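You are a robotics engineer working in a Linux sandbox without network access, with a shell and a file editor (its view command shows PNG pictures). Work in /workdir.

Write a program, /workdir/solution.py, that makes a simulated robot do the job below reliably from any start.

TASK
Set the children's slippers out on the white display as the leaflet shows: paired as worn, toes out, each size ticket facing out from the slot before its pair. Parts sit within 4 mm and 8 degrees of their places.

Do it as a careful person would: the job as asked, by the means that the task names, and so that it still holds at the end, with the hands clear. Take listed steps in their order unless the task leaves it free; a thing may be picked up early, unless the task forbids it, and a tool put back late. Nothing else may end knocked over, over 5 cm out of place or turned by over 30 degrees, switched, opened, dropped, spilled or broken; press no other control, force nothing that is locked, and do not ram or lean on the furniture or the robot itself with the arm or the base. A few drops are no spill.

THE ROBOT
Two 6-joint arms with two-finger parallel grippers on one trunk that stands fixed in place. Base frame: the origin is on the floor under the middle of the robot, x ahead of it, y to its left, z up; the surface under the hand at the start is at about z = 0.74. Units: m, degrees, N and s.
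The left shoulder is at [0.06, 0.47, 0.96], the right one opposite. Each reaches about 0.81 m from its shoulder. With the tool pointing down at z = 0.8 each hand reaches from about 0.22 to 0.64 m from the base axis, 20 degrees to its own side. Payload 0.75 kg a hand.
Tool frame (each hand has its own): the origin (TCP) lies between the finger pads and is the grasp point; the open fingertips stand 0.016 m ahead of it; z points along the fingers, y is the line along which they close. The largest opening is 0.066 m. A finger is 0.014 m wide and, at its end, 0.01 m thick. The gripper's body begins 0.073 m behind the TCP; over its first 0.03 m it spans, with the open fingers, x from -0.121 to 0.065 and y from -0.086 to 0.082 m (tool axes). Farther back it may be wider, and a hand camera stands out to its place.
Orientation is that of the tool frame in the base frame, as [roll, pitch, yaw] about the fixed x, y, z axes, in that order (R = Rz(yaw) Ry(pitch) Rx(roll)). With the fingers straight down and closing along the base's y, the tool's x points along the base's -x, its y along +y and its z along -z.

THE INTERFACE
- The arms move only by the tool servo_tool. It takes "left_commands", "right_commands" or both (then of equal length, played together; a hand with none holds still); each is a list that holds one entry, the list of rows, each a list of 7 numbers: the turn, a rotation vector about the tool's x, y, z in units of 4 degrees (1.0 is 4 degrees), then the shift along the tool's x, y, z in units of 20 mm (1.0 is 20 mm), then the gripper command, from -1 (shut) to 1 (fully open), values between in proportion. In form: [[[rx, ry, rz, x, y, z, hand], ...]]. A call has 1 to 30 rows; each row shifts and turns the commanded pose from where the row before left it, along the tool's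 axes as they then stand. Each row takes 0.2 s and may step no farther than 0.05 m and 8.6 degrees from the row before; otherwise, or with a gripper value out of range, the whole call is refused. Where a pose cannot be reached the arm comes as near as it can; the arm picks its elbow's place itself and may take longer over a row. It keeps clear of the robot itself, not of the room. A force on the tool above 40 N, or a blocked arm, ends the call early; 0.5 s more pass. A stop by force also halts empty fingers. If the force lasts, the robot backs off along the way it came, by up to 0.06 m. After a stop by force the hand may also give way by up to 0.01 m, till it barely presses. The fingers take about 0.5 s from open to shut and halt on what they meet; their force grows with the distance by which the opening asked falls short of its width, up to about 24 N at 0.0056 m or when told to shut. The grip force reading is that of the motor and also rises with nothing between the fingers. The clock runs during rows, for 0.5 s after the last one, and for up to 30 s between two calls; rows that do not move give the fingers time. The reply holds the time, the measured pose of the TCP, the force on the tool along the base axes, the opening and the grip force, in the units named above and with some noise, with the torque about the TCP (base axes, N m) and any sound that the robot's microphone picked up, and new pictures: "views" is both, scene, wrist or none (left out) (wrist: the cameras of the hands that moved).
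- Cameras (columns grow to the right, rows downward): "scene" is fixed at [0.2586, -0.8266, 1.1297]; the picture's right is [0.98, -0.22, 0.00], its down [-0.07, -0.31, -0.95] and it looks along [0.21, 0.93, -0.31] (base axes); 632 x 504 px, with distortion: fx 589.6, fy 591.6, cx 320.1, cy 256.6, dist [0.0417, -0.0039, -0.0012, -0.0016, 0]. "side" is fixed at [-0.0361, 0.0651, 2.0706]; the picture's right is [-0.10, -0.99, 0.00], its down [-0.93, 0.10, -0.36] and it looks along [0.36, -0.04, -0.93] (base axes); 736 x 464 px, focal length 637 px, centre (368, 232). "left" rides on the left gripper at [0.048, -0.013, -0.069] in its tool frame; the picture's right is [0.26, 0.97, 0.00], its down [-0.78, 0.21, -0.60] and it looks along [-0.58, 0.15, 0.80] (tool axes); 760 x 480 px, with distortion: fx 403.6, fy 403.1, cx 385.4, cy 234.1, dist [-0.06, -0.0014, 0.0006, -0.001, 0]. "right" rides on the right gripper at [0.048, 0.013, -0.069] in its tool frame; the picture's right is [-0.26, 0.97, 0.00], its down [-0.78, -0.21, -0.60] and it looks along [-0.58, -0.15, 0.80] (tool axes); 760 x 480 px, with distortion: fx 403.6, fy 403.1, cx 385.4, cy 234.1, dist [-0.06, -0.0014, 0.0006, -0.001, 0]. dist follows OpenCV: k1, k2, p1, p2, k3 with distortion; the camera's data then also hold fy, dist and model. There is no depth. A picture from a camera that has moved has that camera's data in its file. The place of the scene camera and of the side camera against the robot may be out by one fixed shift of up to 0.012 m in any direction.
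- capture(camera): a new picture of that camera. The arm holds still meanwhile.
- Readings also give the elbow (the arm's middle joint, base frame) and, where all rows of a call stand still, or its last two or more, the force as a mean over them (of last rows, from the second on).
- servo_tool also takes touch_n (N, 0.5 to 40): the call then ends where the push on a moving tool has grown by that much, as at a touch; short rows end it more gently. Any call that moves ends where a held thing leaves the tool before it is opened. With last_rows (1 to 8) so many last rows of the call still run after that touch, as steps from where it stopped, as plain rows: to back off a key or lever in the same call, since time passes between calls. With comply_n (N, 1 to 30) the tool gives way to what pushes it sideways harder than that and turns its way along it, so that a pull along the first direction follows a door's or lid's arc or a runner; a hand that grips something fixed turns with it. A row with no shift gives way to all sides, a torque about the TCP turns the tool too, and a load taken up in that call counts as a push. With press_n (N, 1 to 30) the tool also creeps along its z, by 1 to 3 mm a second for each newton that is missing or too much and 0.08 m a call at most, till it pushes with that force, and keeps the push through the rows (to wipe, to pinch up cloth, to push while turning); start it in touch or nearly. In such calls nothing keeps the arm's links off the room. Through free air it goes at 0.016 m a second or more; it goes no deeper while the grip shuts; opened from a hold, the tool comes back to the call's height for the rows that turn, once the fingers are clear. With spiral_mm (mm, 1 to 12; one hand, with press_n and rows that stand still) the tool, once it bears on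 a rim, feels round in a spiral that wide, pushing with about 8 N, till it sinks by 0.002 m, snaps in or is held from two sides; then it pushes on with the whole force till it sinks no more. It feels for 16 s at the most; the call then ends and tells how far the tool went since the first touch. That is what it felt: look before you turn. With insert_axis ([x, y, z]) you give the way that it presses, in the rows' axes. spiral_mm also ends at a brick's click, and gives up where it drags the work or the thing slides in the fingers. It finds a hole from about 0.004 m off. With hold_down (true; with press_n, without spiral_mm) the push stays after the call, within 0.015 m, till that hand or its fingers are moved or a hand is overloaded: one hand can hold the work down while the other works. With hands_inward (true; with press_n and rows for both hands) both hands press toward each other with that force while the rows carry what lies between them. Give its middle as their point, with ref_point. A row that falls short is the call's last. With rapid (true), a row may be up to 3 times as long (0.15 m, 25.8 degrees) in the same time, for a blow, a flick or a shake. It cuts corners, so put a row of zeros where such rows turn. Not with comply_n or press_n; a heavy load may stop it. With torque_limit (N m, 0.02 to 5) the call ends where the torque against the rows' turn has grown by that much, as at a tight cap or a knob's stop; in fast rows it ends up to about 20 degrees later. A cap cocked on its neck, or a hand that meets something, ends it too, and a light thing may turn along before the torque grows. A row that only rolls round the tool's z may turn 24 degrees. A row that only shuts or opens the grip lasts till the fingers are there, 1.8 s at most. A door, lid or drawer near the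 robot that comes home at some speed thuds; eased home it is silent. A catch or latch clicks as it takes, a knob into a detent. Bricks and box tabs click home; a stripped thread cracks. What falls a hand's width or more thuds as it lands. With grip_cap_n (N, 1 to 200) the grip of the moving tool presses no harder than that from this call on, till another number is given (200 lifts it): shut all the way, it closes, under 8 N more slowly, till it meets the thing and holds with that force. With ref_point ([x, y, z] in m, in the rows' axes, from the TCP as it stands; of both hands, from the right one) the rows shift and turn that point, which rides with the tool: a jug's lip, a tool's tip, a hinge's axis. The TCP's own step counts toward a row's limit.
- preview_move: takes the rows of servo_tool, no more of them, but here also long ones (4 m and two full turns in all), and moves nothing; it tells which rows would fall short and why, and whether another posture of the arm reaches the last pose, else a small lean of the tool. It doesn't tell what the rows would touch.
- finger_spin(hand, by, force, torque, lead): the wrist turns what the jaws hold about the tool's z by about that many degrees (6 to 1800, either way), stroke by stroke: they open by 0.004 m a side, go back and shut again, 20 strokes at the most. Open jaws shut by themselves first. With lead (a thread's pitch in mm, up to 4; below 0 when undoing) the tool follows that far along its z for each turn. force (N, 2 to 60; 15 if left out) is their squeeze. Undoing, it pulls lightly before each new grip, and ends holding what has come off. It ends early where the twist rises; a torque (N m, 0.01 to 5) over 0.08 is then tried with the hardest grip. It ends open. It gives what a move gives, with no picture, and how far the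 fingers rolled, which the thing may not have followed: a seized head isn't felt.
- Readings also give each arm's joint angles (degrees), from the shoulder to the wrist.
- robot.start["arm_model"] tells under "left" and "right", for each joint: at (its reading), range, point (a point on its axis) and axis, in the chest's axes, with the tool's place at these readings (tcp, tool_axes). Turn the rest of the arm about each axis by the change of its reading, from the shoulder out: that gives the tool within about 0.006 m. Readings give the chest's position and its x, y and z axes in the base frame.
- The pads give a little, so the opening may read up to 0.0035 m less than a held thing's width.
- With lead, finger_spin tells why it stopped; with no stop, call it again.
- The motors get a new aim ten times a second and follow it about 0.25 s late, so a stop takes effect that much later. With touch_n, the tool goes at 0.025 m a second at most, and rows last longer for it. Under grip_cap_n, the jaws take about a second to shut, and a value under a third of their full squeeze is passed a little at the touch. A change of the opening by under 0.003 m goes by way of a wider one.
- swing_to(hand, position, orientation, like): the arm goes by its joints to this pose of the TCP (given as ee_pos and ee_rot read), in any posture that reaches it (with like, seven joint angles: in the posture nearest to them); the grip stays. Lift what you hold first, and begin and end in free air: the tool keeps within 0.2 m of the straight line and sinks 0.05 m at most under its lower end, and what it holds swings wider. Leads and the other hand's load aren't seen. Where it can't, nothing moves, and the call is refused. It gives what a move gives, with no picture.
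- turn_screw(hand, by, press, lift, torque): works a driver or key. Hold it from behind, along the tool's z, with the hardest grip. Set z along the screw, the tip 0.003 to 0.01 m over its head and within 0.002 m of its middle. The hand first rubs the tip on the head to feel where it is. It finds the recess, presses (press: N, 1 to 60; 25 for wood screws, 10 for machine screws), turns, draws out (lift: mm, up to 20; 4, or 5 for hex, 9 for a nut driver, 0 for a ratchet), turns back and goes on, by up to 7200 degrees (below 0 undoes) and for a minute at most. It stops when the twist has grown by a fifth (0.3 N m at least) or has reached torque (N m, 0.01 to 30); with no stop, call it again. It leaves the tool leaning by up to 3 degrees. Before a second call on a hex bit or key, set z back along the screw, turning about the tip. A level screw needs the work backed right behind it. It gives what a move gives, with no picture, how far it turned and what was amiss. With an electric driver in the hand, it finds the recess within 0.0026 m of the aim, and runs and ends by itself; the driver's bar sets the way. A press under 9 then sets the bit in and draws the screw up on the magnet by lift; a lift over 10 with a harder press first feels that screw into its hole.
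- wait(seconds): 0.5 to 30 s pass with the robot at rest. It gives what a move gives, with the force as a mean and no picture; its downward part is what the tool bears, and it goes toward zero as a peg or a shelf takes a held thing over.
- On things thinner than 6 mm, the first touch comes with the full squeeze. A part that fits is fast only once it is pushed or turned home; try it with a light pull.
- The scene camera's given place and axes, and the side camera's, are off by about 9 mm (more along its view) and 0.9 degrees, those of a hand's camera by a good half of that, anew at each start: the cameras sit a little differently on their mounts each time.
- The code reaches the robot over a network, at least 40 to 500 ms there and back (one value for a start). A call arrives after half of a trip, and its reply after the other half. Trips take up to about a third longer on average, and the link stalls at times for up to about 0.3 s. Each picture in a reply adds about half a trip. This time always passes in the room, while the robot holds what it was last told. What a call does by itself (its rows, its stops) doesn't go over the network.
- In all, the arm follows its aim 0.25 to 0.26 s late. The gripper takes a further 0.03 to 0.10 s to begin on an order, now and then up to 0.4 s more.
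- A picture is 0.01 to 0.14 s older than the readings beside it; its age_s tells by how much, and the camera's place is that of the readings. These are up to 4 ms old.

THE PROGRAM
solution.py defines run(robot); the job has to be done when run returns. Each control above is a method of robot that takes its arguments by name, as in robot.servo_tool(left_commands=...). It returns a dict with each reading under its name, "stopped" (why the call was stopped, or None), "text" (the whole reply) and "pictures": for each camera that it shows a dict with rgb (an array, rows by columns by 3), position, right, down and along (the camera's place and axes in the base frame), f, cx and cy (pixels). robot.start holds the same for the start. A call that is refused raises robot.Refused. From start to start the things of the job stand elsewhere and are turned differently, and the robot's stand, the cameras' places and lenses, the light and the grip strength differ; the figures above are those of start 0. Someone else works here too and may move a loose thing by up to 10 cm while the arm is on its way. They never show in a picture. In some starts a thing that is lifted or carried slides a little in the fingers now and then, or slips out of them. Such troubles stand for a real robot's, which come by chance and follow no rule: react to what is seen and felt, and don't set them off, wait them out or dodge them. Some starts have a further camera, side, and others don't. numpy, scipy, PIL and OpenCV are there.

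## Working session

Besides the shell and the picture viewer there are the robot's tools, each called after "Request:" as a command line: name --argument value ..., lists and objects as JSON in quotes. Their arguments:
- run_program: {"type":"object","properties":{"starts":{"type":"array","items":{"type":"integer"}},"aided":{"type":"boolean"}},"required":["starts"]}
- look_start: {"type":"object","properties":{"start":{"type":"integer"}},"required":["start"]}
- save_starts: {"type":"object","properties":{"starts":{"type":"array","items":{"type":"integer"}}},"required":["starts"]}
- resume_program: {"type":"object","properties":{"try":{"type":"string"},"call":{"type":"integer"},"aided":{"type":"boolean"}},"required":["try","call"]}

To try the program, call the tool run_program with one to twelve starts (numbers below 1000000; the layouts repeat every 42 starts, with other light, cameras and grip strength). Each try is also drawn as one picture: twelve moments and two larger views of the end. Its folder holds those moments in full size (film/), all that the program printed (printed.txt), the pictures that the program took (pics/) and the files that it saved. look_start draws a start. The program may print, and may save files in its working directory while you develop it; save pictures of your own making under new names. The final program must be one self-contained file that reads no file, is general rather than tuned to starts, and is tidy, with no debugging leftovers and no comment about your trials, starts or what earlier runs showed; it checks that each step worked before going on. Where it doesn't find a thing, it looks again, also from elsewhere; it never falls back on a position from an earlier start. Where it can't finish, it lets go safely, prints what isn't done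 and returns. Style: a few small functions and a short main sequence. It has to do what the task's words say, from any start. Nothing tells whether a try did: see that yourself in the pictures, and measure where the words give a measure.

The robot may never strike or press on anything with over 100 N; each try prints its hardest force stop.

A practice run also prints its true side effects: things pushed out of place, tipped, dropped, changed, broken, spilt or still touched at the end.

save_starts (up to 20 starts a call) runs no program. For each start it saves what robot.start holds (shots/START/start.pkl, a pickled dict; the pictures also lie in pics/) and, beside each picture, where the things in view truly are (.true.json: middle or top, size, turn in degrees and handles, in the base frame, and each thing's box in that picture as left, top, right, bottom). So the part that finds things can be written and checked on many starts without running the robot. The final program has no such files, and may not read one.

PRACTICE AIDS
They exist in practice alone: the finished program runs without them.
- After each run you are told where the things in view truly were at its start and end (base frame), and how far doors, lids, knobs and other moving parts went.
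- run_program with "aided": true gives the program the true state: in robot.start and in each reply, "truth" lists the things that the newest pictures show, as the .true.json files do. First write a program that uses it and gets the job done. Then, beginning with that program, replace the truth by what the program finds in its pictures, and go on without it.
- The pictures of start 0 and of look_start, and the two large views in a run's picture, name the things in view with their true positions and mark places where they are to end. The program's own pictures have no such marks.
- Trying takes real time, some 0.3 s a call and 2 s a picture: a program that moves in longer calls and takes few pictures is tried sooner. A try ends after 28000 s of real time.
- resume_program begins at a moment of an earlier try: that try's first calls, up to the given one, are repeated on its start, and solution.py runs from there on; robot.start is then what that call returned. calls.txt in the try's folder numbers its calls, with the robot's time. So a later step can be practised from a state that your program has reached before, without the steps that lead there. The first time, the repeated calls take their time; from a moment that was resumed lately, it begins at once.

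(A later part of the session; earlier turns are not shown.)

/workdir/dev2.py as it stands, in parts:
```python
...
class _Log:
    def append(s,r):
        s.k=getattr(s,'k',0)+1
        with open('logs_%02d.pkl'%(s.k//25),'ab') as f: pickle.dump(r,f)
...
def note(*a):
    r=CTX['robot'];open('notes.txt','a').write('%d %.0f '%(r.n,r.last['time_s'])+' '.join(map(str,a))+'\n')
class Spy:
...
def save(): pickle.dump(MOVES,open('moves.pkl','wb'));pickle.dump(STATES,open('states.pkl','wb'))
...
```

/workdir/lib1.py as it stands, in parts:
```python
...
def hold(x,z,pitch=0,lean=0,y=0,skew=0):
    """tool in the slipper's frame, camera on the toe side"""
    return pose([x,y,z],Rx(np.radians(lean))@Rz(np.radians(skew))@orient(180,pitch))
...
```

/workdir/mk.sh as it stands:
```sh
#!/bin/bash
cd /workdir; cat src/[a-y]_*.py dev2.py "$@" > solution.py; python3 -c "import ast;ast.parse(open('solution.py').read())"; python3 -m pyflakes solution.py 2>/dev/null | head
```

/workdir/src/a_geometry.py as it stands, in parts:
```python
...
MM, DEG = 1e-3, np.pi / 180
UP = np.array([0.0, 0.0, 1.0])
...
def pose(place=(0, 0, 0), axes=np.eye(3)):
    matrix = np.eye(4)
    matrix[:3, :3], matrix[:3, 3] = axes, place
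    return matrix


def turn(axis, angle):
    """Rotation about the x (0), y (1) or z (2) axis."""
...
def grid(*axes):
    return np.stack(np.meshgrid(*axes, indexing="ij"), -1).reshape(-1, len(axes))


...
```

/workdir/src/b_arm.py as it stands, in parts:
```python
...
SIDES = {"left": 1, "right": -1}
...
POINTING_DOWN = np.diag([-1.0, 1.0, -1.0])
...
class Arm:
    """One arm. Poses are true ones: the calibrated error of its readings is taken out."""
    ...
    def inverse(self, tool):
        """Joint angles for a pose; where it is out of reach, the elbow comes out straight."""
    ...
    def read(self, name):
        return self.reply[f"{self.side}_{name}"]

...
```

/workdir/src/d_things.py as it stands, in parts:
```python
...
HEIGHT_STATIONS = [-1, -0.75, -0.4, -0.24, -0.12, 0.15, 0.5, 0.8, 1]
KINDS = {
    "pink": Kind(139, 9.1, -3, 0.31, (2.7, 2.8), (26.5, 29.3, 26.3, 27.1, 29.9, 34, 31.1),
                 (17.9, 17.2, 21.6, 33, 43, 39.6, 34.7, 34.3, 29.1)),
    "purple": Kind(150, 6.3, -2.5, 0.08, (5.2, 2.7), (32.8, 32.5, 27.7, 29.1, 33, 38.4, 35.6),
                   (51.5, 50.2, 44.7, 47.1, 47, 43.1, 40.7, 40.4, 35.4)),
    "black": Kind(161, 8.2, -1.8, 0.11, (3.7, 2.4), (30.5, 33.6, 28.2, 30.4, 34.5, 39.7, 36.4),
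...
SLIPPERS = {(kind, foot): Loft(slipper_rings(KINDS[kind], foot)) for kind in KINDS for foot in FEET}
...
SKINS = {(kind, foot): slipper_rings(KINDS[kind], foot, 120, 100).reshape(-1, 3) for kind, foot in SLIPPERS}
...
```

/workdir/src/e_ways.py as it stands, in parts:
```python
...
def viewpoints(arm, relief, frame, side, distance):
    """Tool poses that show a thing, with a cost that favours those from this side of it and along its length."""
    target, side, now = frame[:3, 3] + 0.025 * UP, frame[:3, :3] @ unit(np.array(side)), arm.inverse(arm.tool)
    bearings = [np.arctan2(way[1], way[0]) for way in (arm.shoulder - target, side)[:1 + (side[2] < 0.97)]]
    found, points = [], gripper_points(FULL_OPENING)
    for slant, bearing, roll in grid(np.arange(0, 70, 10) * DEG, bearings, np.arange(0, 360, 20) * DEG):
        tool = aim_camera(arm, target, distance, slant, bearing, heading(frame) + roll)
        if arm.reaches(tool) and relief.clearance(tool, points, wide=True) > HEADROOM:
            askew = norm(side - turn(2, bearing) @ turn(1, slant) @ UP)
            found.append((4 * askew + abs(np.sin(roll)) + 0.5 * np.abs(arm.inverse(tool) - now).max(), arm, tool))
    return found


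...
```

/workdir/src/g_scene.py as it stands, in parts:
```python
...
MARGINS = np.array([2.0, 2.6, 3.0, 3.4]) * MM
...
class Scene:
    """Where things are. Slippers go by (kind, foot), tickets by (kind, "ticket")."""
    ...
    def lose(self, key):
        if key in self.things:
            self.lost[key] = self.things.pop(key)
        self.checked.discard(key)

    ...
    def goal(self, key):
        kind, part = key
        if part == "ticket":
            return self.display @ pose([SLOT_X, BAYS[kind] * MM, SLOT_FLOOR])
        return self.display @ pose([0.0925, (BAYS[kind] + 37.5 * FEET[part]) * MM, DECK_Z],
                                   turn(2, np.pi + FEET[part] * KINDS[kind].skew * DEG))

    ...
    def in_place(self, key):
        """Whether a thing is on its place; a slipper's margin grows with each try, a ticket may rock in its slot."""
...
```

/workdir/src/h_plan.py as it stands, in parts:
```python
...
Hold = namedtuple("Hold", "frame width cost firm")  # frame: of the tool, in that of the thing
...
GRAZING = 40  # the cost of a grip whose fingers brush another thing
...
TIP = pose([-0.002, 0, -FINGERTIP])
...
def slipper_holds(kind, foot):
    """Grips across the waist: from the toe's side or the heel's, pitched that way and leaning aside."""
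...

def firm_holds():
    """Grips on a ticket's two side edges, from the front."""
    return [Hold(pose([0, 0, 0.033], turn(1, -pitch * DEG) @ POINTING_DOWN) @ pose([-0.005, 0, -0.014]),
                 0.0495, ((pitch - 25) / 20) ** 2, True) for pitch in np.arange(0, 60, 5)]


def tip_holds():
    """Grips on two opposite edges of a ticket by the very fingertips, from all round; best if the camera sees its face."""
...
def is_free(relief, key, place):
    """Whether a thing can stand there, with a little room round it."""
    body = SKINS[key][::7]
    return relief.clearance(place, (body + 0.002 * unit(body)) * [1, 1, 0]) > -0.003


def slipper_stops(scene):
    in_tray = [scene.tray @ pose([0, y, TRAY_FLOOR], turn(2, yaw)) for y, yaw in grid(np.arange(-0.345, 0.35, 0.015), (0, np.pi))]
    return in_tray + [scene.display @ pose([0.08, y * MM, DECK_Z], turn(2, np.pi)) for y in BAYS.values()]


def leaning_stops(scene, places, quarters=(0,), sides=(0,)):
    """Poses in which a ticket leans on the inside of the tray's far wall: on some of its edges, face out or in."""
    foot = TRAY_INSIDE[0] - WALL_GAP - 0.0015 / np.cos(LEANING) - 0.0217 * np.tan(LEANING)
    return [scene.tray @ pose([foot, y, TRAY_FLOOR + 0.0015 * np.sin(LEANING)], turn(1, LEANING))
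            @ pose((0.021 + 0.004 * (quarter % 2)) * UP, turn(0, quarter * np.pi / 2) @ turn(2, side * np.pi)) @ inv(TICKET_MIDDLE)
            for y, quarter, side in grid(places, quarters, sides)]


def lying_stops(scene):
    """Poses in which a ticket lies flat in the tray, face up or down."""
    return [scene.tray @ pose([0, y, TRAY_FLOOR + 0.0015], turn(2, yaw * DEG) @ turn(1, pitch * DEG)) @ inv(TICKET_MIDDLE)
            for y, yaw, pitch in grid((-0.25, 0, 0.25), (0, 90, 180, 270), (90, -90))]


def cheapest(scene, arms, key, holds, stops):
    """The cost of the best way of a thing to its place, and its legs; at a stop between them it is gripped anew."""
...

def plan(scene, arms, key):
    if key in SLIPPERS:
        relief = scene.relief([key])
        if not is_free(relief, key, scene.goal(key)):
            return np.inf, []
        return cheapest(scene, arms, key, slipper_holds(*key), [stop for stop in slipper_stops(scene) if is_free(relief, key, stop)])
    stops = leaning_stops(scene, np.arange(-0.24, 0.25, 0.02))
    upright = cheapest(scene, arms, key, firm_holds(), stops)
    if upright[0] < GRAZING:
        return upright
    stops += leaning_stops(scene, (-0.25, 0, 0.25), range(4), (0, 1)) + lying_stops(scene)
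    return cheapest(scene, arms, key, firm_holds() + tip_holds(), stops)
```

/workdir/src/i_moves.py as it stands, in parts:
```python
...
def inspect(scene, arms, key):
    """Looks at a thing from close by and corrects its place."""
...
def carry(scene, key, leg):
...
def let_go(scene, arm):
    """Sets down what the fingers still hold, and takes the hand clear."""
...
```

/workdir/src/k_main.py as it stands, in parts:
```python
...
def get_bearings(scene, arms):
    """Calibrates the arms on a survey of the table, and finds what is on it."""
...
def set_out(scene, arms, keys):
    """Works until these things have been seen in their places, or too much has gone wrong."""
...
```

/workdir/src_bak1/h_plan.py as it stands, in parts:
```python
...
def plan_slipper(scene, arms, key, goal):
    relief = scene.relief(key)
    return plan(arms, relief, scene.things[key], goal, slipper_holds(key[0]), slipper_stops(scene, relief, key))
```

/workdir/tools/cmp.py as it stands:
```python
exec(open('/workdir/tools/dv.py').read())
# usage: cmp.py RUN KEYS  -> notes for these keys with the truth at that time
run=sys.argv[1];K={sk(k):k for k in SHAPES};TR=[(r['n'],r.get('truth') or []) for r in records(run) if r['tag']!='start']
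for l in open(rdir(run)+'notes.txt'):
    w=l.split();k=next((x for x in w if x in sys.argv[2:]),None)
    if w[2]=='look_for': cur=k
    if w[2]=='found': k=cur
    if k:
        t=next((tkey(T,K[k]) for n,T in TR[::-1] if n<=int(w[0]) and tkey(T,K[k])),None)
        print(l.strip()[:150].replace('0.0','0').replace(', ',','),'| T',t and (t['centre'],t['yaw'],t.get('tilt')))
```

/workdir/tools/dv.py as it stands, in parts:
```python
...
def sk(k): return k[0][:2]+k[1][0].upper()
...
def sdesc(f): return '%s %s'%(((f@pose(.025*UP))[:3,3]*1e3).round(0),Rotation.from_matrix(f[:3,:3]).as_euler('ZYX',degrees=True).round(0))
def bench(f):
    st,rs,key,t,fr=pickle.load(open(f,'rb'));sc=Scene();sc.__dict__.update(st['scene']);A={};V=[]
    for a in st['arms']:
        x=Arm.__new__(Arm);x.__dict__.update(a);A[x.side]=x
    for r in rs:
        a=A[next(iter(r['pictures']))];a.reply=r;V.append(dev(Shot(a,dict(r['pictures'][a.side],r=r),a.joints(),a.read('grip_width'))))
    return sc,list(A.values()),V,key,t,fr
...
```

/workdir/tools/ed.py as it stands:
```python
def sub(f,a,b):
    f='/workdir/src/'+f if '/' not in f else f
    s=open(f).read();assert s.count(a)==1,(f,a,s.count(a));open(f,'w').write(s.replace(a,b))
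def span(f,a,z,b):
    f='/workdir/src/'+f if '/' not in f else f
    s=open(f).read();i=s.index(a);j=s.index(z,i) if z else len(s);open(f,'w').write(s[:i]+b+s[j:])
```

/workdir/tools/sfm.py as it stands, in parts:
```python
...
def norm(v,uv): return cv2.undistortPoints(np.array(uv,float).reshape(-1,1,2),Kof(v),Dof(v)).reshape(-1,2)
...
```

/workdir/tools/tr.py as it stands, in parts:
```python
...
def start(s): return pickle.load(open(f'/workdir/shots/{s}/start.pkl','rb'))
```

View /workdir/v/false58.png

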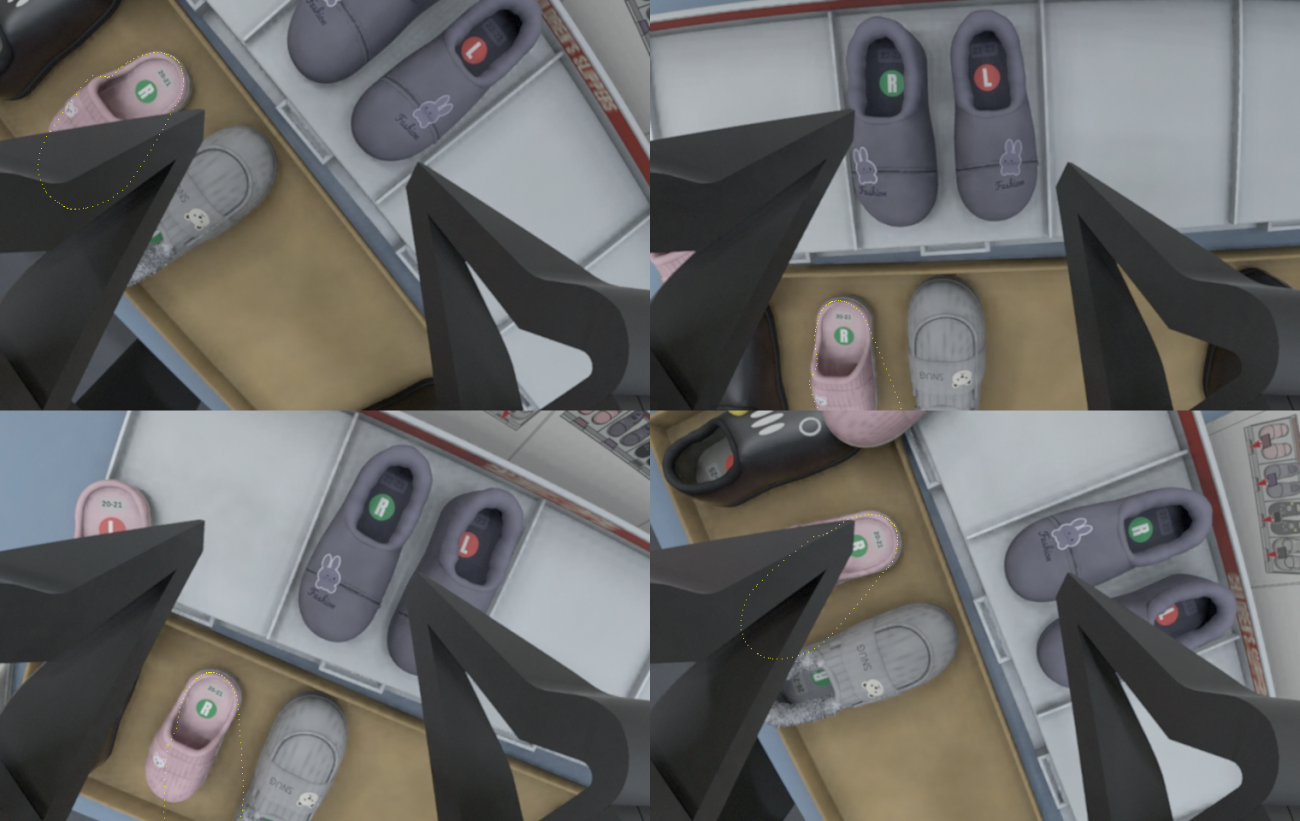

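```bash
cd /workdir; cat x4.py; python3 - <<'E'
exec(open('/workdir/tools/ed.py').read())
sub('e_ways.py','''            askew = norm(side - turn(2, bearing) @ turn(1, slant) @ UP)
            found.append((4 * askew + abs(np.sin(roll)) + 0.5 * np.abs(arm.inverse(tool) - now).max(), arm, tool))
''','''            askew, q = norm(side - turn(2, bearing) @ turn(1, slant) @ UP), arm.inverse(tool)
            stretch = max(36 - q[2] / DEG, 0) / 5  # the readings are poor where the elbow is nearly straight
            found.append((4 * askew + abs(np.sin(roll)) + 0.5 * np.abs(q - now).max() + stretch ** 2, arm, tool))
''')
sub('g_scene.py','pose([0.0925,','pose([0.093,')
sub('h_plan.py','''def firm_holds():''','''def side_holds(kind):
    """Grips on the sole and the vamp of a slipper that lies on its side."""
    height = np.interp(40 / KINDS[kind].length, HEIGHT_STATIONS, KINDS[kind].heights) * MM
    return [Hold(pose([0.02, 0, height / 2], turn(0, side * np.pi / 2))
                 @ pose([0, 0, -0.008], turn(2, end) @ turn(1, -pitch * DEG) @ POINTING_DOWN) @ TIP, height, 8 + (pitch / 35) ** 2, False)
            for side, end, pitch in grid((1, -1), (0, np.pi), (0, 20, 40))]


def firm_holds():''')
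sub('h_plan.py','''def leaning_stops(''','''def tipped_stops(key, stops):
    """Poses in which a slipper stands on an edge of its sole, and from which it settles on the sole."""
    rolls = [turn(0, angle * DEG) for angle in (-40, 40)]
    return [stop @ pose(-(SKINS[key] @ roll[2]).min() * UP, roll) for stop in stops for roll in rolls]


def leaning_stops(''')
span('h_plan.py','def plan(scene, arms, key):',None,'''def plan_slipper(scene, arms, key):
    relief = scene.relief([key])
    if not is_free(relief, key, scene.goal(key)):
        return np.inf, []
    holds, stops = slipper_holds(*key), [stop for stop in slipper_stops(scene) if is_free(relief, key, stop)]
    if scene.things[key][2, 2] < np.cos(50 * DEG):
        holds, stops = holds + side_holds(key[0]), stops + tipped_stops(key, stops)
    return cheapest(scene, arms, key, holds, stops)


def plan_ticket(scene, arms, key):
    stops = leaning_stops(scene, np.arange(-0.24, 0.25, 0.02))
    upright = cheapest(scene, arms, key, firm_holds(), stops)
    if upright[0] < GRAZING:
        return upright
    stops += leaning_stops(scene, (-0.25, 0, 0.25), range(4), (0, 1)) + lying_stops(scene)
    return cheapest(scene, arms, key, firm_holds() + tip_holds(), stops)


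def plan(scene, arms, key):
    return (plan_slipper if key in SLIPPERS else plan_ticket)(scene, arms, key)
''')
E
cat > /tmp/p1.py <<'E'
exec(open('/workdir/tools/dv.py').read())
for nm in ('2_680','2_790','19_406','2_198'):
    sc,A,V,key,t,fr=bench(f'/workdir/bench/start{nm}.pkl');sc.things[key]=fr;t0=time.time();c,legs=plan(sc,A,key)
    print(nm,key,sdesc(fr),'%.1f'%c,'%.0fs'%(time.time()-t0))
    for l in legs: print('   ',l.arm.side,l.hold.firm,l.hold.width,l.hold.frame[:3,2],'->',sdesc(l.place))
E
python3 /tmp/p1.py
```

```text
# practice: slippers are let fall on their way; found again with the truth's help
import random
RNG=random.Random()
_st=Spy.servo_tool
def _servo(s,**k):
    if CTX.get('drop'):
        nm=next(x for x in k if x.endswith('commands'));rows=k[nm][0]
        if len(rows)>=8:
            CTX['drop']=False;i=RNG.randint(1,len(rows)-3);rows=[r[:6]+[1.0] if j>=i else r for j,r in enumerate(rows)][:i+4]
            r=_st(s,**{nm:[rows]});s.last=dict(r,stopped='practice drop');return s.last
    return _st(s,**k)
Spy.servo_tool=_servo
_put=put_slipper;DROPS=Counter()
def put_slipper(scene,arm,place):
    if DROPS[arm.load]<2 and RNG.random()<.6: CTX['drop']=True;DROPS[arm.load]+=1
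    try: _put(scene,arm,place)
    finally: CTX['drop']=False
def _tk(T,k): return next((t for t in T or [] if k[0] in t['name'] and k[1]+'-foot' in t['name'] and 'small' in t['name']),None)
_cap=Spy.capture
def _capture(s,**k):
    r=_cap(s,**k);CTX.setdefault('truths',[]).append(r.get('truth'));return r
Spy.capture=_capture
def look_for(scene,arms,key):
    CTX['key']=key;note('look_for',sk(key));CTX['truths']=[]
    last=scene.lost[key][:3,3];views=[]
    for i,spot in enumerate(last+grid((-.04,.04),(-.04,.04),[0])[[0,2,3,1]]):
        views.append(look_at(arms,scene.relief(),pose(np.clip(spot,*WORK_AREA),turn(2,.8*i-1.2)),UP,.27))
    t=next((x for x in (_tk(T,key) for T in CTX['truths']) if x),None)
    if t is None: raise Trouble('no truth')
    c=np.array(t['centre'])+CTX['shift']
    for i in range(2): views.append(look_at(arms,scene.relief(),pose(c-.02*UP,turn(2,1.5*i)),unit(np.array([0,i-.5,1.5])),.24))
    for k,f in list(scene.things.items()):
        near=nearest(views,f[:3,3]+.03*UP,5)
        if k in SLIPPERS and len(near)>=3 and not track(scene,k,near): scene.lose(k)
    R=scene.relief();near=nearest(views,c,5);h=pose([0,0,-t['size'][2]/2]);a=t['tilt']*DEG
    S=[pose(c,turn(2,d)@turn(0,a)@turn(2,-d)@turn(2,(t['yaw']-90)*DEG+f))@h for d in np.arange(0,360,30 if a>.05 else 360)*DEG for f in ((0,) if a<.8 else (0,np.pi))]
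    f=seek(SLIPPERS[key],S,near,R,LOOSE*[.2,.2,.3,.3,.3,.3],1)
    f=level_slipper(scene,key,f.frame,near,R) if t['tilt']<3 else f
    scene.things[key]=f.frame;note('  found',t['centre'],t['yaw']-90,t['tilt'],'fit %.2f'%f.support,(f.frame@SLIPPER_MIDDLE)[:3,3].round(3),Rotation.from_matrix(f.frame[:3,:3]).as_euler('ZYX',degrees=True).round(0))
    CTX.setdefault('found',[]).append((arms[0].robot.n,key,t,f.frame));pickle.dump(CTX['found'],open('found.pkl','wb'))
def run(robot):
    spy=CTX['robot']=Spy(robot);RNG.seed(str(robot.start['left_ee_pos']))
    arms,scene=[Arm(spy,side) for side in SIDES],Scene();arms[0].other,arms[1].other=arms[1],arms[0]
    try:
        get_bearings(scene,arms);D=[]
        for k in SLIPPERS:
            t=next((x for x in (_tk(T,k) for T in CTX['truths']) if x),None)
            if t and k in scene.things: D.append(scene.things[k][:3,3]+[0,0,t['size'][2]/2]-t['centre'])
        CTX['shift']=np.median(D,0)
        Scene.in_place=lambda s,k:k in s.things and norm(offset(s.goal(k),s.things[k])[:3])<.006
        todo=sum(STEPS[:2],[]);bad=Counter()
        while spy.last['time_s']<1500:
            for k in todo:
                if scene.in_place(k): scene.checked.add(k)
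            keys=[k for k in todo if bad[k]<4 and not scene.in_place(k)];keys=[k for k in keys if k in STEPS[0]] or keys
            try:
                if not advance(scene,arms,keys): break
            except Trouble as t:
                if 'practice' not in str(t):
                    for k in keys:
                        if name(k) in str(t): bad[k]+=1+3*('no way' in str(t))
                for a in arms: let_go(scene,a)
                bad['all']+=1
                if bad['all']>40: break
    except Exception: traceback.print_exc()
    finally: save()
2_680 ('grey', 'left') [ 560. -275.  778.] [-173.   -3.  -85.] 9.5 34s
    right True 0.059000000000000004 [-0.21  0.4  -0.89] -> [382.  93. 782.] [-1. -0. 40.]
    right True 0.059000000000000004 [-0.21 -0.1  -0.97] -> [ 611. -197.  795.] [-179.    0.    0.]
2_790 ('grey', 'left') [ 564. -271.  783.] [-179.   -2.  -60.] 3.6 0s
    right True 0.059000000000000004 [-0.21 -0.1  -0.97] -> [ 611. -197.  795.] [-179.    0.    0.]
19_406 ('pink', 'right') [509. 236. 801.] [-171.   50.    4.] 3.3 0s
    left True 0.055 [ 0.  0. -1.] -> [608. 293. 793.] [176.   0.   0.]
2_198 ('purple', 'right') [411. -88. 794.] [ 2. -4. 49.] 22.0 3s
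    right True 0.058 [ 0.   -0.59 -0.81] -> [ 597. -159.  795.] [-180.    0.    0.]
    right True 0.058 [-0.21  0.   -0.98] -> [381.  33. 769.] [179.   0.   0.]
    left True 0.058 [-0.21  0.   -0.98] -> [608. 194. 795.] [178.   0.  -0.]
```

```bash
cd /workdir; cat > x5.py <<'E'


# practice: slippers are laid on their side, and the program has to right them
import random
RNG=random.Random()
def lay(scene,arms,key):
    inspect(scene,arms,key);relief=scene.relief([key]);real=scene.goal
    stops=[s for s in slipper_stops(scene) if is_free(relief,key,s)];RNG.shuffle(stops)
    for stop in stops[:8]:
        roll=turn(0,RNG.choice((-1,1))*78*DEG)
        goal=stop@pose(axes=turn(2,RNG.uniform(-.3,.3)))@pose((.012-(SKINS[key]@roll[2]).min())*UP-.025*roll[:,2]*[1,1,0],roll)
        scene.goal=lambda k:goal if k==key else real(k)
        try: cost,legs=cheapest(scene,arms,key,slipper_holds(*key),[])
        finally: del scene.goal
        if legs and cost<GRAZING:
            carry(scene,key,legs[0]);scene.lose(key);return True
def run(robot):
    spy=CTX['robot']=Spy(robot);RNG.seed(str(robot.start['left_ee_pos']))
    arms,scene=[Arm(spy,side) for side in SIDES],Scene();arms[0].other,arms[1].other=arms[1],arms[0]
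    try:
        get_bearings(scene,arms);todo=list(SLIPPERS);RNG.shuffle(todo)
        for key in todo:
            if spy.last['time_s']>1100: break
            try:
                note('LAY',sk(key))
                if not lay(scene,arms,key): note('cannot lay')
            except Trouble:
                for a in arms: let_go(scene,a)
            MARGINS[:]=.006;set_out(scene,arms,[key]);note('DONE',sk(key),scene.in_place(key))
    except Exception: traceback.print_exc()
    finally: save()
E
./mk.sh x5.py
```

```text
(no output)
```

Request:
run_program --starts '[0,2,4,8]' --aided true

```text
start 0: the program ran to its end; ended at 1140 s after 513 calls; force stops 1, the hardest at 52 N; side effects: none; picture: runs/032_start0/film.png
truly, at the start (base frame, m): small right-foot pink mule middle [0.387, 0.242, 0.765], turned -95.0 degrees; small left-foot pink mule middle [0.388, -0.049, 0.765], turned 96.0 degrees; pink size ticket middle [0.597, -0.337, 0.767], turned -90.0 degrees; small right-foot purple rabbit slipper middle [0.388, -0.242, 0.768], turned 85.0 degrees; small left-foot purple rabbit slipper middle [0.387, 0.049, 0.768], turned -86.0 degrees; purple size ticket middle [0.525, -0.338, 0.767], turned -90.0 degrees; small right-foot black cat slipper middle [0.388, -0.146, 0.769], turned -93.0 degrees; small left-foot black cat slipper middle [0.387, 0.339, 0.77], turned 94.0 degrees; black size ticket middle [0.633, -0.337, 0.767], turned -90.0 degrees; small right-foot grey bear slipper middle [0.387, 0.146, 0.773], turned 88.0 degrees; small left-foot grey bear slipper middle [0.388, -0.339, 0.773], turned -88.0 degrees; grey size ticket middle [0.561, -0.338, 0.767], turned -90.0 degrees; long carton tray middle [0.387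, 0.0, 0.753], turned -90.0 degrees; ticket holder middle [0.579, -0.338, 0.75], turned -90.0 degrees
truly, at the end (base frame, m): small right-foot pink mule middle [0.607, 0.349, 0.791], turned -96.0 degrees; small left-foot pink mule middle [0.606, 0.274, 0.791], turned -84.0 degrees; pink size ticket middle [0.597, -0.337, 0.767], turned -90.0 degrees; small right-foot purple rabbit slipper middle [0.605, 0.191, 0.794], turned -94.0 degrees; small left-foot purple rabbit slipper middle [0.387, 0.046, 0.768], turned -84.0 degrees; purple size ticket middle [0.525, -0.338, 0.767], turned -90.0 degrees; small right-foot black cat slipper middle [0.604, 0.034, 0.795], turned -93.0 degrees; small left-foot black cat slipper middle [0.606, -0.042, 0.796], turned -87.0 degrees; black size ticket middle [0.633, -0.337, 0.767], turned -90.0 degrees; small right-foot grey bear slipper middle [0.608, -0.125, 0.799], turned -93.0 degrees; small left-foot grey bear slipper middle [0.386, -0.34, 0.773], turned -88.0 degrees; grey size ticket middle [0.561, -0.338, 0.767], turned -90.0 degrees; slipper leaflet middle [0.834, 0.046, 0.873], turned -93.0 degrees; yellow scent wick middle [0.41, -0.55, 0.762], turned 90.0 degrees; green scent jar middle [0.4, -0.64, 0.77], turned -91.0 degrees; long carton tray middle [0.387, 0.0, 0.753], turned -90.0 degrees
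truly, parts that move: pink gift box right front ear turns from 90 (shut) to 0 (open) degrees: -0 at the start, -0 to -0 on the way, -0 at the end; pink gift box right inner wall turns from 90 (shut) to 0 (open) degrees: 0 at the start, 0 to 0 on the way, 0 at the end; pink gift box right wall top turns from 90 (shut) to 0 (open) degrees: 0 at the start, 0 to 0 on the way, 0 at the end; pink gift box right back ear turns from 90 (shut) to 0 (open) degrees: 0 at the start, 0 to 0 on the way, 0 at the end; pink gift box right outer wall turns from 90 (shut) to 0 (open) degrees: 0 at the start, 0 to 0 on the way, 0 at the end; pink gift box right lid wing turns from 90 (shut) to 0 (open) degrees: 0 at the start, 0 to 0 on the way, 0 at the end
Setback: the fingers met something at the left black slipper.
Setback: the right purple slipper is not where it was.

start 2: the program ran to its end; ended at 1102 s after 556 calls; force stops 0; side effects: none; picture: runs/032_start2/film.png
truly, at the start (base frame, m): small right-foot pink mule middle [0.383, 0.244, 0.765], turned -97.0 degrees; small left-foot pink mule middle [0.375, -0.047, 0.765], turned 94.0 degrees; pink size ticket middle [0.686, -0.302, 0.767], turned -62.0 degrees; small right-foot purple rabbit slipper middle [0.369, -0.24, 0.768], turned 83.0 degrees; small left-foot purple rabbit slipper middle [0.377, 0.051, 0.768], turned -88.0 degrees; purple size ticket middle [0.622, -0.335, 0.767], turned -62.0 degrees; small right-foot black cat slipper middle [0.372, -0.144, 0.769], turned -95.0 degrees; small left-foot black cat slipper middle [0.386, 0.341, 0.77], turned 92.0 degrees; black size ticket middle [0.717, -0.285, 0.767], turned -62.0 degrees; small right-foot grey bear slipper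 middle [0.38, 0.148, 0.773], turned 86.0 degrees; small left-foot grey bear slipper middle [0.367, -0.337, 0.773], turned -90.0 degrees; grey size ticket middle [0.654, -0.319, 0.767], turned -62.0 degrees; green scent jar middle [0.4, -0.64, 0.77], turned -91.0 degrees; long carton tray middle [0.376, 0.002, 0.753], turned -92.0 degrees; yellow scent jar middle [0.495, -0.64, 0.77], turned -80.0 degrees; yellow scent wick middle [0.41, -0.55, 0.762], turned 90.0 degrees
truly, at the end (base frame, m): small right-foot pink mule middle [0.605, 0.348, 0.791], turned -96.0 degrees; small left-foot pink mule middle [0.606, 0.274, 0.791], turned -83.0 degrees; pink size ticket middle [0.686, -0.302, 0.767], turned -62.0 degrees; small right-foot purple rabbit slipper middle [0.368, -0.243, 0.768], turned 84.0 degrees; small left-foot purple rabbit slipper middle [0.606, 0.114, 0.794], turned -89.0 degrees; purple size ticket middle [0.622, -0.335, 0.767], turned -62.0 degrees; small right-foot black cat slipper middle [0.604, 0.032, 0.795], turned -93.0 degrees; small left-foot black cat slipper middle [0.606, -0.042, 0.796], turned -87.0 degrees; black size ticket middle [0.717, -0.285, 0.767], turned -62.0 degrees; small right-foot grey bear slipper middle [0.38, 0.148, 0.773], turned 86.0 degrees; small left-foot grey bear slipper middle [0.604, -0.199, 0.799], turned -88.0 degrees; grey size ticket middle [0.654, -0.319, 0.767], turned -62.0 degrees; ticket holder middle [0.67, -0.31, 0.75], turned -62.0 degrees; red-dot baby slipper middle [0.36, 0.475, 0.756], turned -87.0 degrees; pink gift box right front ear middle [0.312, 0.633, 0.741], turned to -0.0 degrees (shut 90.0, open 0.0); pink gift box right inner wall middle [0.403, 0.559, 0.741], turned to 0.0 degrees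 (shut 90.0, open 0.0)
truly, parts that move: pink gift box right front ear turns from 90 (shut) to 0 (open) degrees: -0 at the start, -0 to -0 on the way, -0 at the end; pink gift box right inner wall turns from 90 (shut) to 0 (open) degrees: 0 at the start, 0 to 0 on the way, 0 at the end; pink gift box right wall top turns from 90 (shut) to 0 (open) degrees: 0 at the start, 0 to 0 on the way, 0 at the end; pink gift box right back ear turns from 90 (shut) to 0 (open) degrees: 0 at the start, 0 to 0 on the way, 0 at the end; pink gift box right outer wall turns from 90 (shut) to 0 (open) degrees: 0 at the start, 0 to 0 on the way, 0 at the end; pink gift box right lid wing turns from 90 (shut) to 0 (open) degrees: 0 at the start, 0 to 0 on the way, 0 at the end
Setback: the left arm was stopped: stopped in row 12 (left hand): the held thing left the tool; the commanded pose is now the measured one.
Setback: the left grey slipper is not where it was.

start 4: the program ran to its end; ended at 1423 s after 594 calls; force stops 0; side effects: kids pink l on the floor; picture: runs/032_start4/film.png
truly, at the start (base frame, m): small right-foot pink mule middle [0.369, 0.266, 0.765], turned -93.0 degrees; small left-foot pink mule middle [0.377, -0.025, 0.765], turned 98.0 degrees; pink size ticket middle [0.705, -0.323, 0.767], turned -98.0 degrees; small right-foot purple rabbit slipper middle [0.382, -0.218, 0.768], turned 87.0 degrees; small left-foot purple rabbit slipper middle [0.374, 0.073, 0.768], turned -84.0 degrees; purple size ticket middle [0.634, -0.313, 0.767], turned -98.0 degrees; small right-foot black cat slipper middle [0.379, -0.122, 0.769], turned -91.0 degrees; small left-foot black cat slipper middle [0.366, 0.363, 0.77], turned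 96.0 degrees; black size ticket middle [0.741, -0.328, 0.767], turned -98.0 degrees; small right-foot grey bear slipper middle [0.371, 0.17, 0.773], turned 90.0 degrees; small left-foot grey bear slipper middle [0.385, -0.315, 0.773], turned -86.0 degrees; grey size ticket middle [0.67, -0.318, 0.767], turned -98.0 degrees; tester base middle [0.48, -0.82, 0.754], turned -90.0 degrees; green scent jar middle [0.4, -0.64, 0.77], turned -91.0 degrees; yellow scent jar middle [0.495, -0.64, 0.77], turned -80.0 degrees; purple scent jar middle [0.59, -0.64, 0.77], turned -102.0 degrees
truly, at the end (base frame, m): small right-foot pink mule middle [0.368, 0.267, 0.765], turned -93.0 degrees; small left-foot pink mule middle [0.05, 0.588, 0.021], turned 62.0 degrees; pink size ticket middle [0.705, -0.323, 0.767], turned -98.0 degrees; small right-foot purple rabbit slipper middle [0.382, -0.211, 0.768], turned 89.0 degrees; small left-foot purple rabbit slipper middle [0.374, 0.073, 0.768], turned -85.0 degrees; purple size ticket middle [0.634, -0.313, 0.767], turned -98.0 degrees; small right-foot black cat slipper middle [0.379, -0.121, 0.769], turned -91.0 degrees; small left-foot black cat slipper middle [0.366, 0.363, 0.77], turned 96.0 degrees; black size ticket middle [0.741, -0.328, 0.767], turned -98.0 degrees; small right-foot grey bear slipper middle [0.606, -0.123, 0.799], turned -93.0 degrees; small left-foot grey bear slipper middle [0.605, -0.199, 0.799], turned -88.0 degrees; grey size ticket middle [0.67, -0.318, 0.767], turned -98.0 degrees; ticket holder middle [0.688, -0.32, 0.75], turned -98.0 degrees; red-dot baby slipper middle [0.36, 0.475, 0.756], turned -87.0 degrees; pink gift box right front ear middle [0.312, 0.633, 0.741], turned to -0.0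 degrees (shut 90.0, open 0.0); pink gift box right inner wall middle [0.403, 0.559, 0.741], turned to 0.0 degrees (shut 90.0, open 0.0)
truly, parts that move: pink gift box right front ear turns from 90 (shut) to 0 (open) degrees: -0 at the start, -0 to -0 on the way, -0 at the end; pink gift box right inner wall turns from 90 (shut) to 0 (open) degrees: 0 at the start, 0 to 0 on the way, 0 at the end; pink gift box right wall top turns from 90 (shut) to 0 (open) degrees: 0 at the start, 0 to 0 on the way, 0 at the end; pink gift box right back ear turns from 90 (shut) to 0 (open) degrees: 0 at the start, 0 to 0 on the way, 0 at the end; pink gift box right outer wall turns from 90 (shut) to 0 (open) degrees: 0 at the start, 0 to 0 on the way, 0 at the end
Setback: the right arm was stopped: stopped in row 11 (right hand): the held thing left the tool; the commanded pose is now the measured one.
Setback: the left pink slipper is not well in the fingers.
Setback: the left pink slipper is not where it was.
Setback: the left pink slipper was not found.
Setback: the left pink slipper was not found.
Setback: the left pink slipper was not found.
Setback: the left pink slipper was not found.

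start 8: the program ran to its end; ended at 1127 s after 529 calls; force stops 0; side effects: none; picture: runs/032_start8/film.png
truly, at the start (base frame, m): small right-foot pink mule middle [0.38, 0.206, 0.765], turned -96.0 degrees; small left-foot pink mule middle [0.374, -0.085, 0.765], turned 95.0 degrees; pink size ticket middle [0.696, -0.382, 0.767], turned -86.0 degrees; small right-foot purple rabbit slipper middle [0.37, -0.278, 0.768], turned 84.0 degrees; small left-foot purple rabbit slipper middle [0.376, 0.013, 0.768], turned -87.0 degrees; purple size ticket middle [0.624, -0.388, 0.767], turned -86.0 degrees; small right-foot black cat slipper middle [0.372, -0.181, 0.769], turned -94.0 degrees; small left-foot black cat slipper middle [0.383, 0.303, 0.77], turned 93.0 degrees; black size ticket middle [0.732, -0.38, 0.767], turned -86.0 degrees; small right-foot grey bear slipper middle [0.378, 0.11, 0.773], turned 87.0 degrees; small left-foot grey bear slipper middle [0.368, -0.375, 0.773], turned -89.0 degrees; grey size ticket middle [0.66, -0.385, 0.767], turned -86.0 degrees; long carton tray middle [0.375, -0.036, 0.753], turned -91.0 degrees; red-dot baby slipper middle [0.36, 0.425, 0.756], turned -87.0 degrees; ticket holder middle [0.678, -0.384, 0.75], turned -86.0 degrees
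truly, at the end (base frame, m): small right-foot pink mule middle [0.384, 0.21, 0.765], turned -96.0 degrees; small left-foot pink mule middle [0.602, 0.225, 0.791], turned -86.0 degrees; pink size ticket middle [0.696, -0.382, 0.767], turned -86.0 degrees; small right-foot purple rabbit slipper middle [0.604, 0.142, 0.794], turned -94.0 degrees; small left-foot purple rabbit slipper middle [0.607, 0.066, 0.794], turned -87.0 degrees; purple size ticket middle [0.624, -0.388, 0.767], turned -86.0 degrees; small right-foot black cat slipper middle [0.605, -0.015, 0.795], turned -93.0 degrees; small left-foot black cat slipper middle [0.606, -0.092, 0.796], turned -86.0 degrees; black size ticket middle [0.732, -0.38, 0.767], turned -86.0 degrees; small right-foot grey bear slipper middle [0.606, -0.175, 0.799], turned -91.0 degrees; small left-foot grey bear slipper middle [0.607, -0.247, 0.799], turned -85.0 degrees; grey size ticket middle [0.66, -0.385, 0.767], turned -86.0 degrees; slipper leaflet middle [0.828, 0.068, 0.873], turned -90.0 degrees; yellow scent wick middle [0.41, -0.6, 0.762], turned 90.0 degrees; green scent jar middle [0.4, -0.69, 0.77], turned -91.0 degrees; purple scent wick middle [0.495, -0.6, 0.762], turned 90.0 degrees
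truly, parts that move: pink gift box right front ear turns from 90 (shut) to 0 (open) degrees: -0 at the start, -0 to -0 on the way, -0 at the end; pink gift box right wall top turns from 90 (shut) to 0 (open) degrees: 0 at the start, 0 to 0 on the way, 0 at the end; pink gift box right inner wall turns from 90 (shut) to 0 (open) degrees: 0 at the start, 0 to 0 on the way, 0 at the end; pink gift box right outer wall turns from 90 (shut) to 0 (open) degrees: 0 at the start, 0 to 0 on the way, 0 at the end; pink gift box right back ear turns from 90 (shut) to 0 (open) degrees: 0 at the start, 0 to 0 on the way, 0 at the end; pink gift box right lid wing turns from 90 (shut) to 0 (open) degrees: 0 at the start, 0 to 0 on the way, 0 at the end
Setback: the fingers met something at the right black slipper.
Setback: the right black slipper is not where it was.
```

```bash
cd /workdir; for s in 4 0; do echo == $s; python3 tools/cmp.py 032_start$s piL piR puL puR blL blR grL grR > /tmp/c.txt; grep TROUBLE runs/032_start$s/notes.txt | cut -c1-140 | cat - /tmp/c.txt | sort -n -s | sed -e 's/change \[[^]]*\]//' -e 's/ERR \[[^]]*\]//' | grep -v DONE | head -48; done
```

```text
== 4
83 149 LAY grR | T ([0.371, 0.17, 0.773], 90.0, 0)
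87 190   seen grR  | T ([0.371, 0.17, 0.773], 90.0, 0)
87 190 carry grR left 12/30 [0.374 0.165 0.742] -> [0.373 0.209 0.787] | T ([0.371, 0.17, 0.773], 90.0, 0)
93 203 TROUBLE the left arm was stopped: stopped in row 4 (left hand): the held thing left the tool; the commanded pose is now the measured 
95 206 look_for grR | T ([0.371, 0.17, 0.773], 90.0, 0)
108 224   found [0.371 0.169 0.742] tilt 0 | T ([0.369, 0.174, 0.773], 96.0, 0)
111 246   seen grR  | T ([0.369, 0.174, 0.773], 96.0, 0)
111 246 carry grR left 0/0 [0.372 0.17  0.742] -> [0.374 0.169 0.742] | T ([0.369, 0.174, 0.773], 96.0, 0)
130 288   seen grR  | T ([0.371, 0.173, 0.773], -88.0, 0)
130 288 carry grR right 24/-30 [0.373 0.169 0.742] -> [ 0.603 -0.133  0.767] | T ([0.371, 0.173, 0.773], -88.0, 0)
136 303 TROUBLE the right arm was stopped: stopped in row 11 (right hand): the held thing left the tool; the commanded pose is now the measu
137 304 look_for grR | T ([0.371, 0.173, 0.773], -88.0, 0)
152 333   found [0.441 0.142 0.758] tilt 13 | T ([0.432, 0.147, 0.789], -110.0, 12)
158 357   seen grR  | T ([0.432, 0.147, 0.789], -110.0, 12)
158 357 carry grR left 0/0 [0.443 0.143 0.758] -> [0.374 0.156 0.742] | T ([0.432, 0.147, 0.789], -110.0, 12)
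174 389   seen grR  | T ([0.368, 0.158, 0.773], -87.0, 0)
174 389 carry grR right 24/-24 [0.37  0.154 0.742] -> [ 0.603 -0.133  0.767] | T ([0.368, 0.158, 0.773], -87.0, 0)
194 428   seen grR   True | T ([0.606, -0.122, 0.799], -93.0, 0)
194 428 LAY piL | T ([0.377, -0.025, 0.765], 98.0, 0)
197 433   seen piL  | T ([0.377, -0.025, 0.765], 98.0, 0)
197 433 carry piL left 12/-12 [ 0.376 -028  0.742] -> [ 0.592 -036  0.805] | T ([0.377, -0.025, 0.765], 98.0, 0)
218 476 look_for piL | T ([0.377, -0.025, 0.765], 98.0, 0)
231 498   found [ 0.588 -054  0.767] tilt 0 | T ([0.589, -0.046, 0.791], -90.0, 0)
234 516   seen piL  | T ([0.589, -0.046, 0.791], -90.0, 0)
234 516 carry piL right 50/12 [ 0.588 -055  0.767] -> [ 0.376 -023  0.742] | T ([0.589, -0.046, 0.791], -90.0, 0)
251 554   seen piL  | T ([0.377, -0.018, 0.765], -85.0, 0)
251 554 carry piL left 12/0 [ 0.377 -024  0.742] -> [0.61  0.266 0.767] | T ([0.377, -0.018, 0.765], -85.0, 0)
257 569 TROUBLE the left pink slipper is not well in the fingers
259 572 look_for piL | T ([0.377, -0.018, 0.765], -85.0, 0)
287 630   found [0.385 0.192 0.814] tilt 46 | T ([0.05, 0.588, 0.021], 62.0, 0)
294 652 TROUBLE the left pink slipper is not where it was
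294 652 look_for piL | T ([0.05, 0.588, 0.021], 62.0, 0)
359 797 TROUBLE the left pink slipper was not found
359 797 look_for piL | T ([0.05, 0.588, 0.021], 62.0, 0)
424 966 TROUBLE the left pink slipper was not found
424 966 LAY grL | T ([0.384, -0.315, 0.773], -86.0, 0)
428 1003   seen grL  | T ([0.384, -0.315, 0.773], -86.0, 0)
428 1003 carry grL right 0/24 [ 0.379 -0.319  0.743] -> [ 0.38  -0.3    0.787] | T ([0.384, -0.315, 0.773], -86.0, 0)
440 1024 look_for piL | T ([0.05, 0.588, 0.021], 62.0, 0)
506 1186 TROUBLE the left pink slipper was not found
506 1186 look_for piL | T ([0.05, 0.588, 0.021], 62.0, 0)
571 1355 TROUBLE the left pink slipper was not found
575 1390   seen grL  | T ([0.389, -0.276, 0.773], -92.0, 0)
575 1390 carry grL right 12/-12 [ 0.384 -0.28   0.742] -> [ 0.602 -0.208  0.767] | T ([0.389, -0.276, 0.773], -92.0, 0)
594 1422   seen grL   True | T ([0.605, -0.199, 0.799], -88.0, 0)
== 0
83 164 LAY blR | T ([0.388, -0.146, 0.769], -93.0, 0)
86 199   seen blR  | T ([0.388, -0.146, 0.769], -93.0, 0)
86 199 carry blR right 0/12 [ 0.387 -0.143  0.744] -> [ 0.592 -0.132  0.813] | T ([0.388, -0.146, 0.769], -93.0, 0)
99 222 look_for blR | T ([0.388, -0.146, 0.769], -93.0, 0)
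111 240   found [ 0.594 -0.115  0.769] tilt 0 | T ([0.594, -0.121, 0.795], -96.0, 0)
114 257   seen blR  | T ([0.594, -0.121, 0.795], -96.0, 0)
114 257 carry blR right 24/0 [ 0.593 -0.115  0.769] -> [ 0.387 -0.132  0.744] | T ([0.594, -0.121, 0.795], -96.0, 0)
133 304   seen blR  | T ([0.389, -0.133, 0.769], -89.0, 0)
133 304 carry blR left 34/18 [ 0.389 -0.131  0.744] -> [0.603 039 0.769] | T ([0.389, -0.133, 0.769], -89.0, 0)
152 340   seen blR   True | T ([0.604, 0.034, 0.795], -93.0, 0)
152 340 LAY blL | T ([0.387, 0.339, 0.77], 94.0, 0)
155 347   seen blL  | T ([0.387, 0.339, 0.77], 94.0, 0)
155 347 carry blL left 0/-24 [0.38  0.342 0.743] -> [0.383 0.308 0.786] | T ([0.387, 0.339, 0.77], 94.0, 0)
168 374 look_for blL | T ([0.387, 0.339, 0.77], 94.0, 0)
180 393   found [0.383 0.289 0.76 ] tilt 38 | T ([0.389, 0.303, 0.78], -85.0, 34)
186 418   seen blL  | T ([0.389, 0.303, 0.78], -85.0, 34)
192 429   seen blL  | T ([0.389, 0.303, 0.78], -85.0, 34)
192 429 carry blL left 24/18 [0.384 0.288 0.757] -> [ 0.387 -0.132  0.744] | T ([0.389, 0.303, 0.78], -85.0, 34)
196 438 TROUBLE the fingers met something at the left black slipper
204 451   seen blL  | T ([0.389, 0.302, 0.78], -85.0, 34)
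204 451 carry blL left 0/0 [0.382 0.292 0.756] -> [0.381 0.348 0.743] | T ([0.389, 0.302, 0.78], -85.0, 34)
219 477   seen blL  | T ([0.392, 0.344, 0.77], -88.0, 0)
219 477 carry blL left -24/-18 [0.385 0.347 0.743] -> [ 0.386 -0.132  0.744] | T ([0.392, 0.344, 0.77], -88.0, 0)
240 524   seen blL  | T ([0.388, -0.132, 0.77], 89.0, 0)
240 524 carry blL right 34/-6 [ 0.387 -0.13   0.744] -> [ 0.603 -036  0.769] | T ([0.388, -0.132, 0.77], 89.0, 0)
261 567   seen blL   True | T ([0.606, -0.042, 0.796], -87.0, 0)
261 567 LAY grR | T ([0.387, 0.145, 0.773], 88.0, 0)
265 580   seen grR  | T ([0.387, 0.145, 0.773], 88.0, 0)
265 580 carry grR right 0/30 [0.383 0.149 0.743] -> [0.387 0.176 0.788] | T ([0.387, 0.145, 0.773], 88.0, 0)
283 620 look_for grR | T ([0.387, 0.145, 0.773], 88.0, 0)
296 647   found [0.393 0.195 0.76 ] tilt 36 | T ([0.394, 0.174, 0.784], -106.0, 32)
303 678   seen grR  | T ([0.394, 0.174, 0.784], -106.0, 32)
303 678 carry grR right 24/-6 [0.392 0.192 0.759] -> [ 0.604 -0.119  0.77 ] | T ([0.394, 0.174, 0.784], -106.0, 32)
321 717   seen grR   True | T ([0.608, -0.125, 0.799], -93.0, 0)
321 717 LAY piL | T ([0.387, -0.049, 0.765], 96.0, 0)
324 723   seen piL  | T ([0.387, -0.049, 0.765], 96.0, 0)
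324 723 carry piL right -24/18 [ 0.385 -046  0.744] -> [ 0.388 -0.158  0.782] | T ([0.387, -0.049, 0.765], 96.0, 0)
337 749 look_for piL | T ([0.387, -0.049, 0.765], 96.0, 0)
349 769   found [ 0.389 -0.179  0.744] tilt 0 | T ([0.39, -0.183, 0.765], 96.0, 0)
352 789   seen piL  | T ([0.39, -0.183, 0.765], 96.0, 0)
352 789 carry piL right 12/-18 [ 0.389 -0.18   0.744] -> [ 0.385 -029  0.744] | T ([0.39, -0.183, 0.765], 96.0, 0)
373 835   seen piL  | T ([0.387, -0.03, 0.765], -88.0, 0)
373 835 carry piL left 12/0 [ 0.385 -029  0.744] -> [0.6   0.28  0.768] | T ([0.387, -0.03, 0.765], -88.0, 0)
392 871   seen piL   True | T ([0.606, 0.274, 0.791], -84.0, 0)
392 871 LAY piR | T ([0.388, 0.243, 0.765], -96.0, 0)
395 880   seen piR  | T ([0.388, 0.243, 0.765], -96.0, 0)
395 880 carry piR left 0/-12 [0.383 0.247 0.743] -> [0.383 0.297 0.781] | T ([0.388, 0.243, 0.765], -96.0, 0)
408 905 look_for piR | T ([0.388, 0.243, 0.765], -96.0, 0)
```

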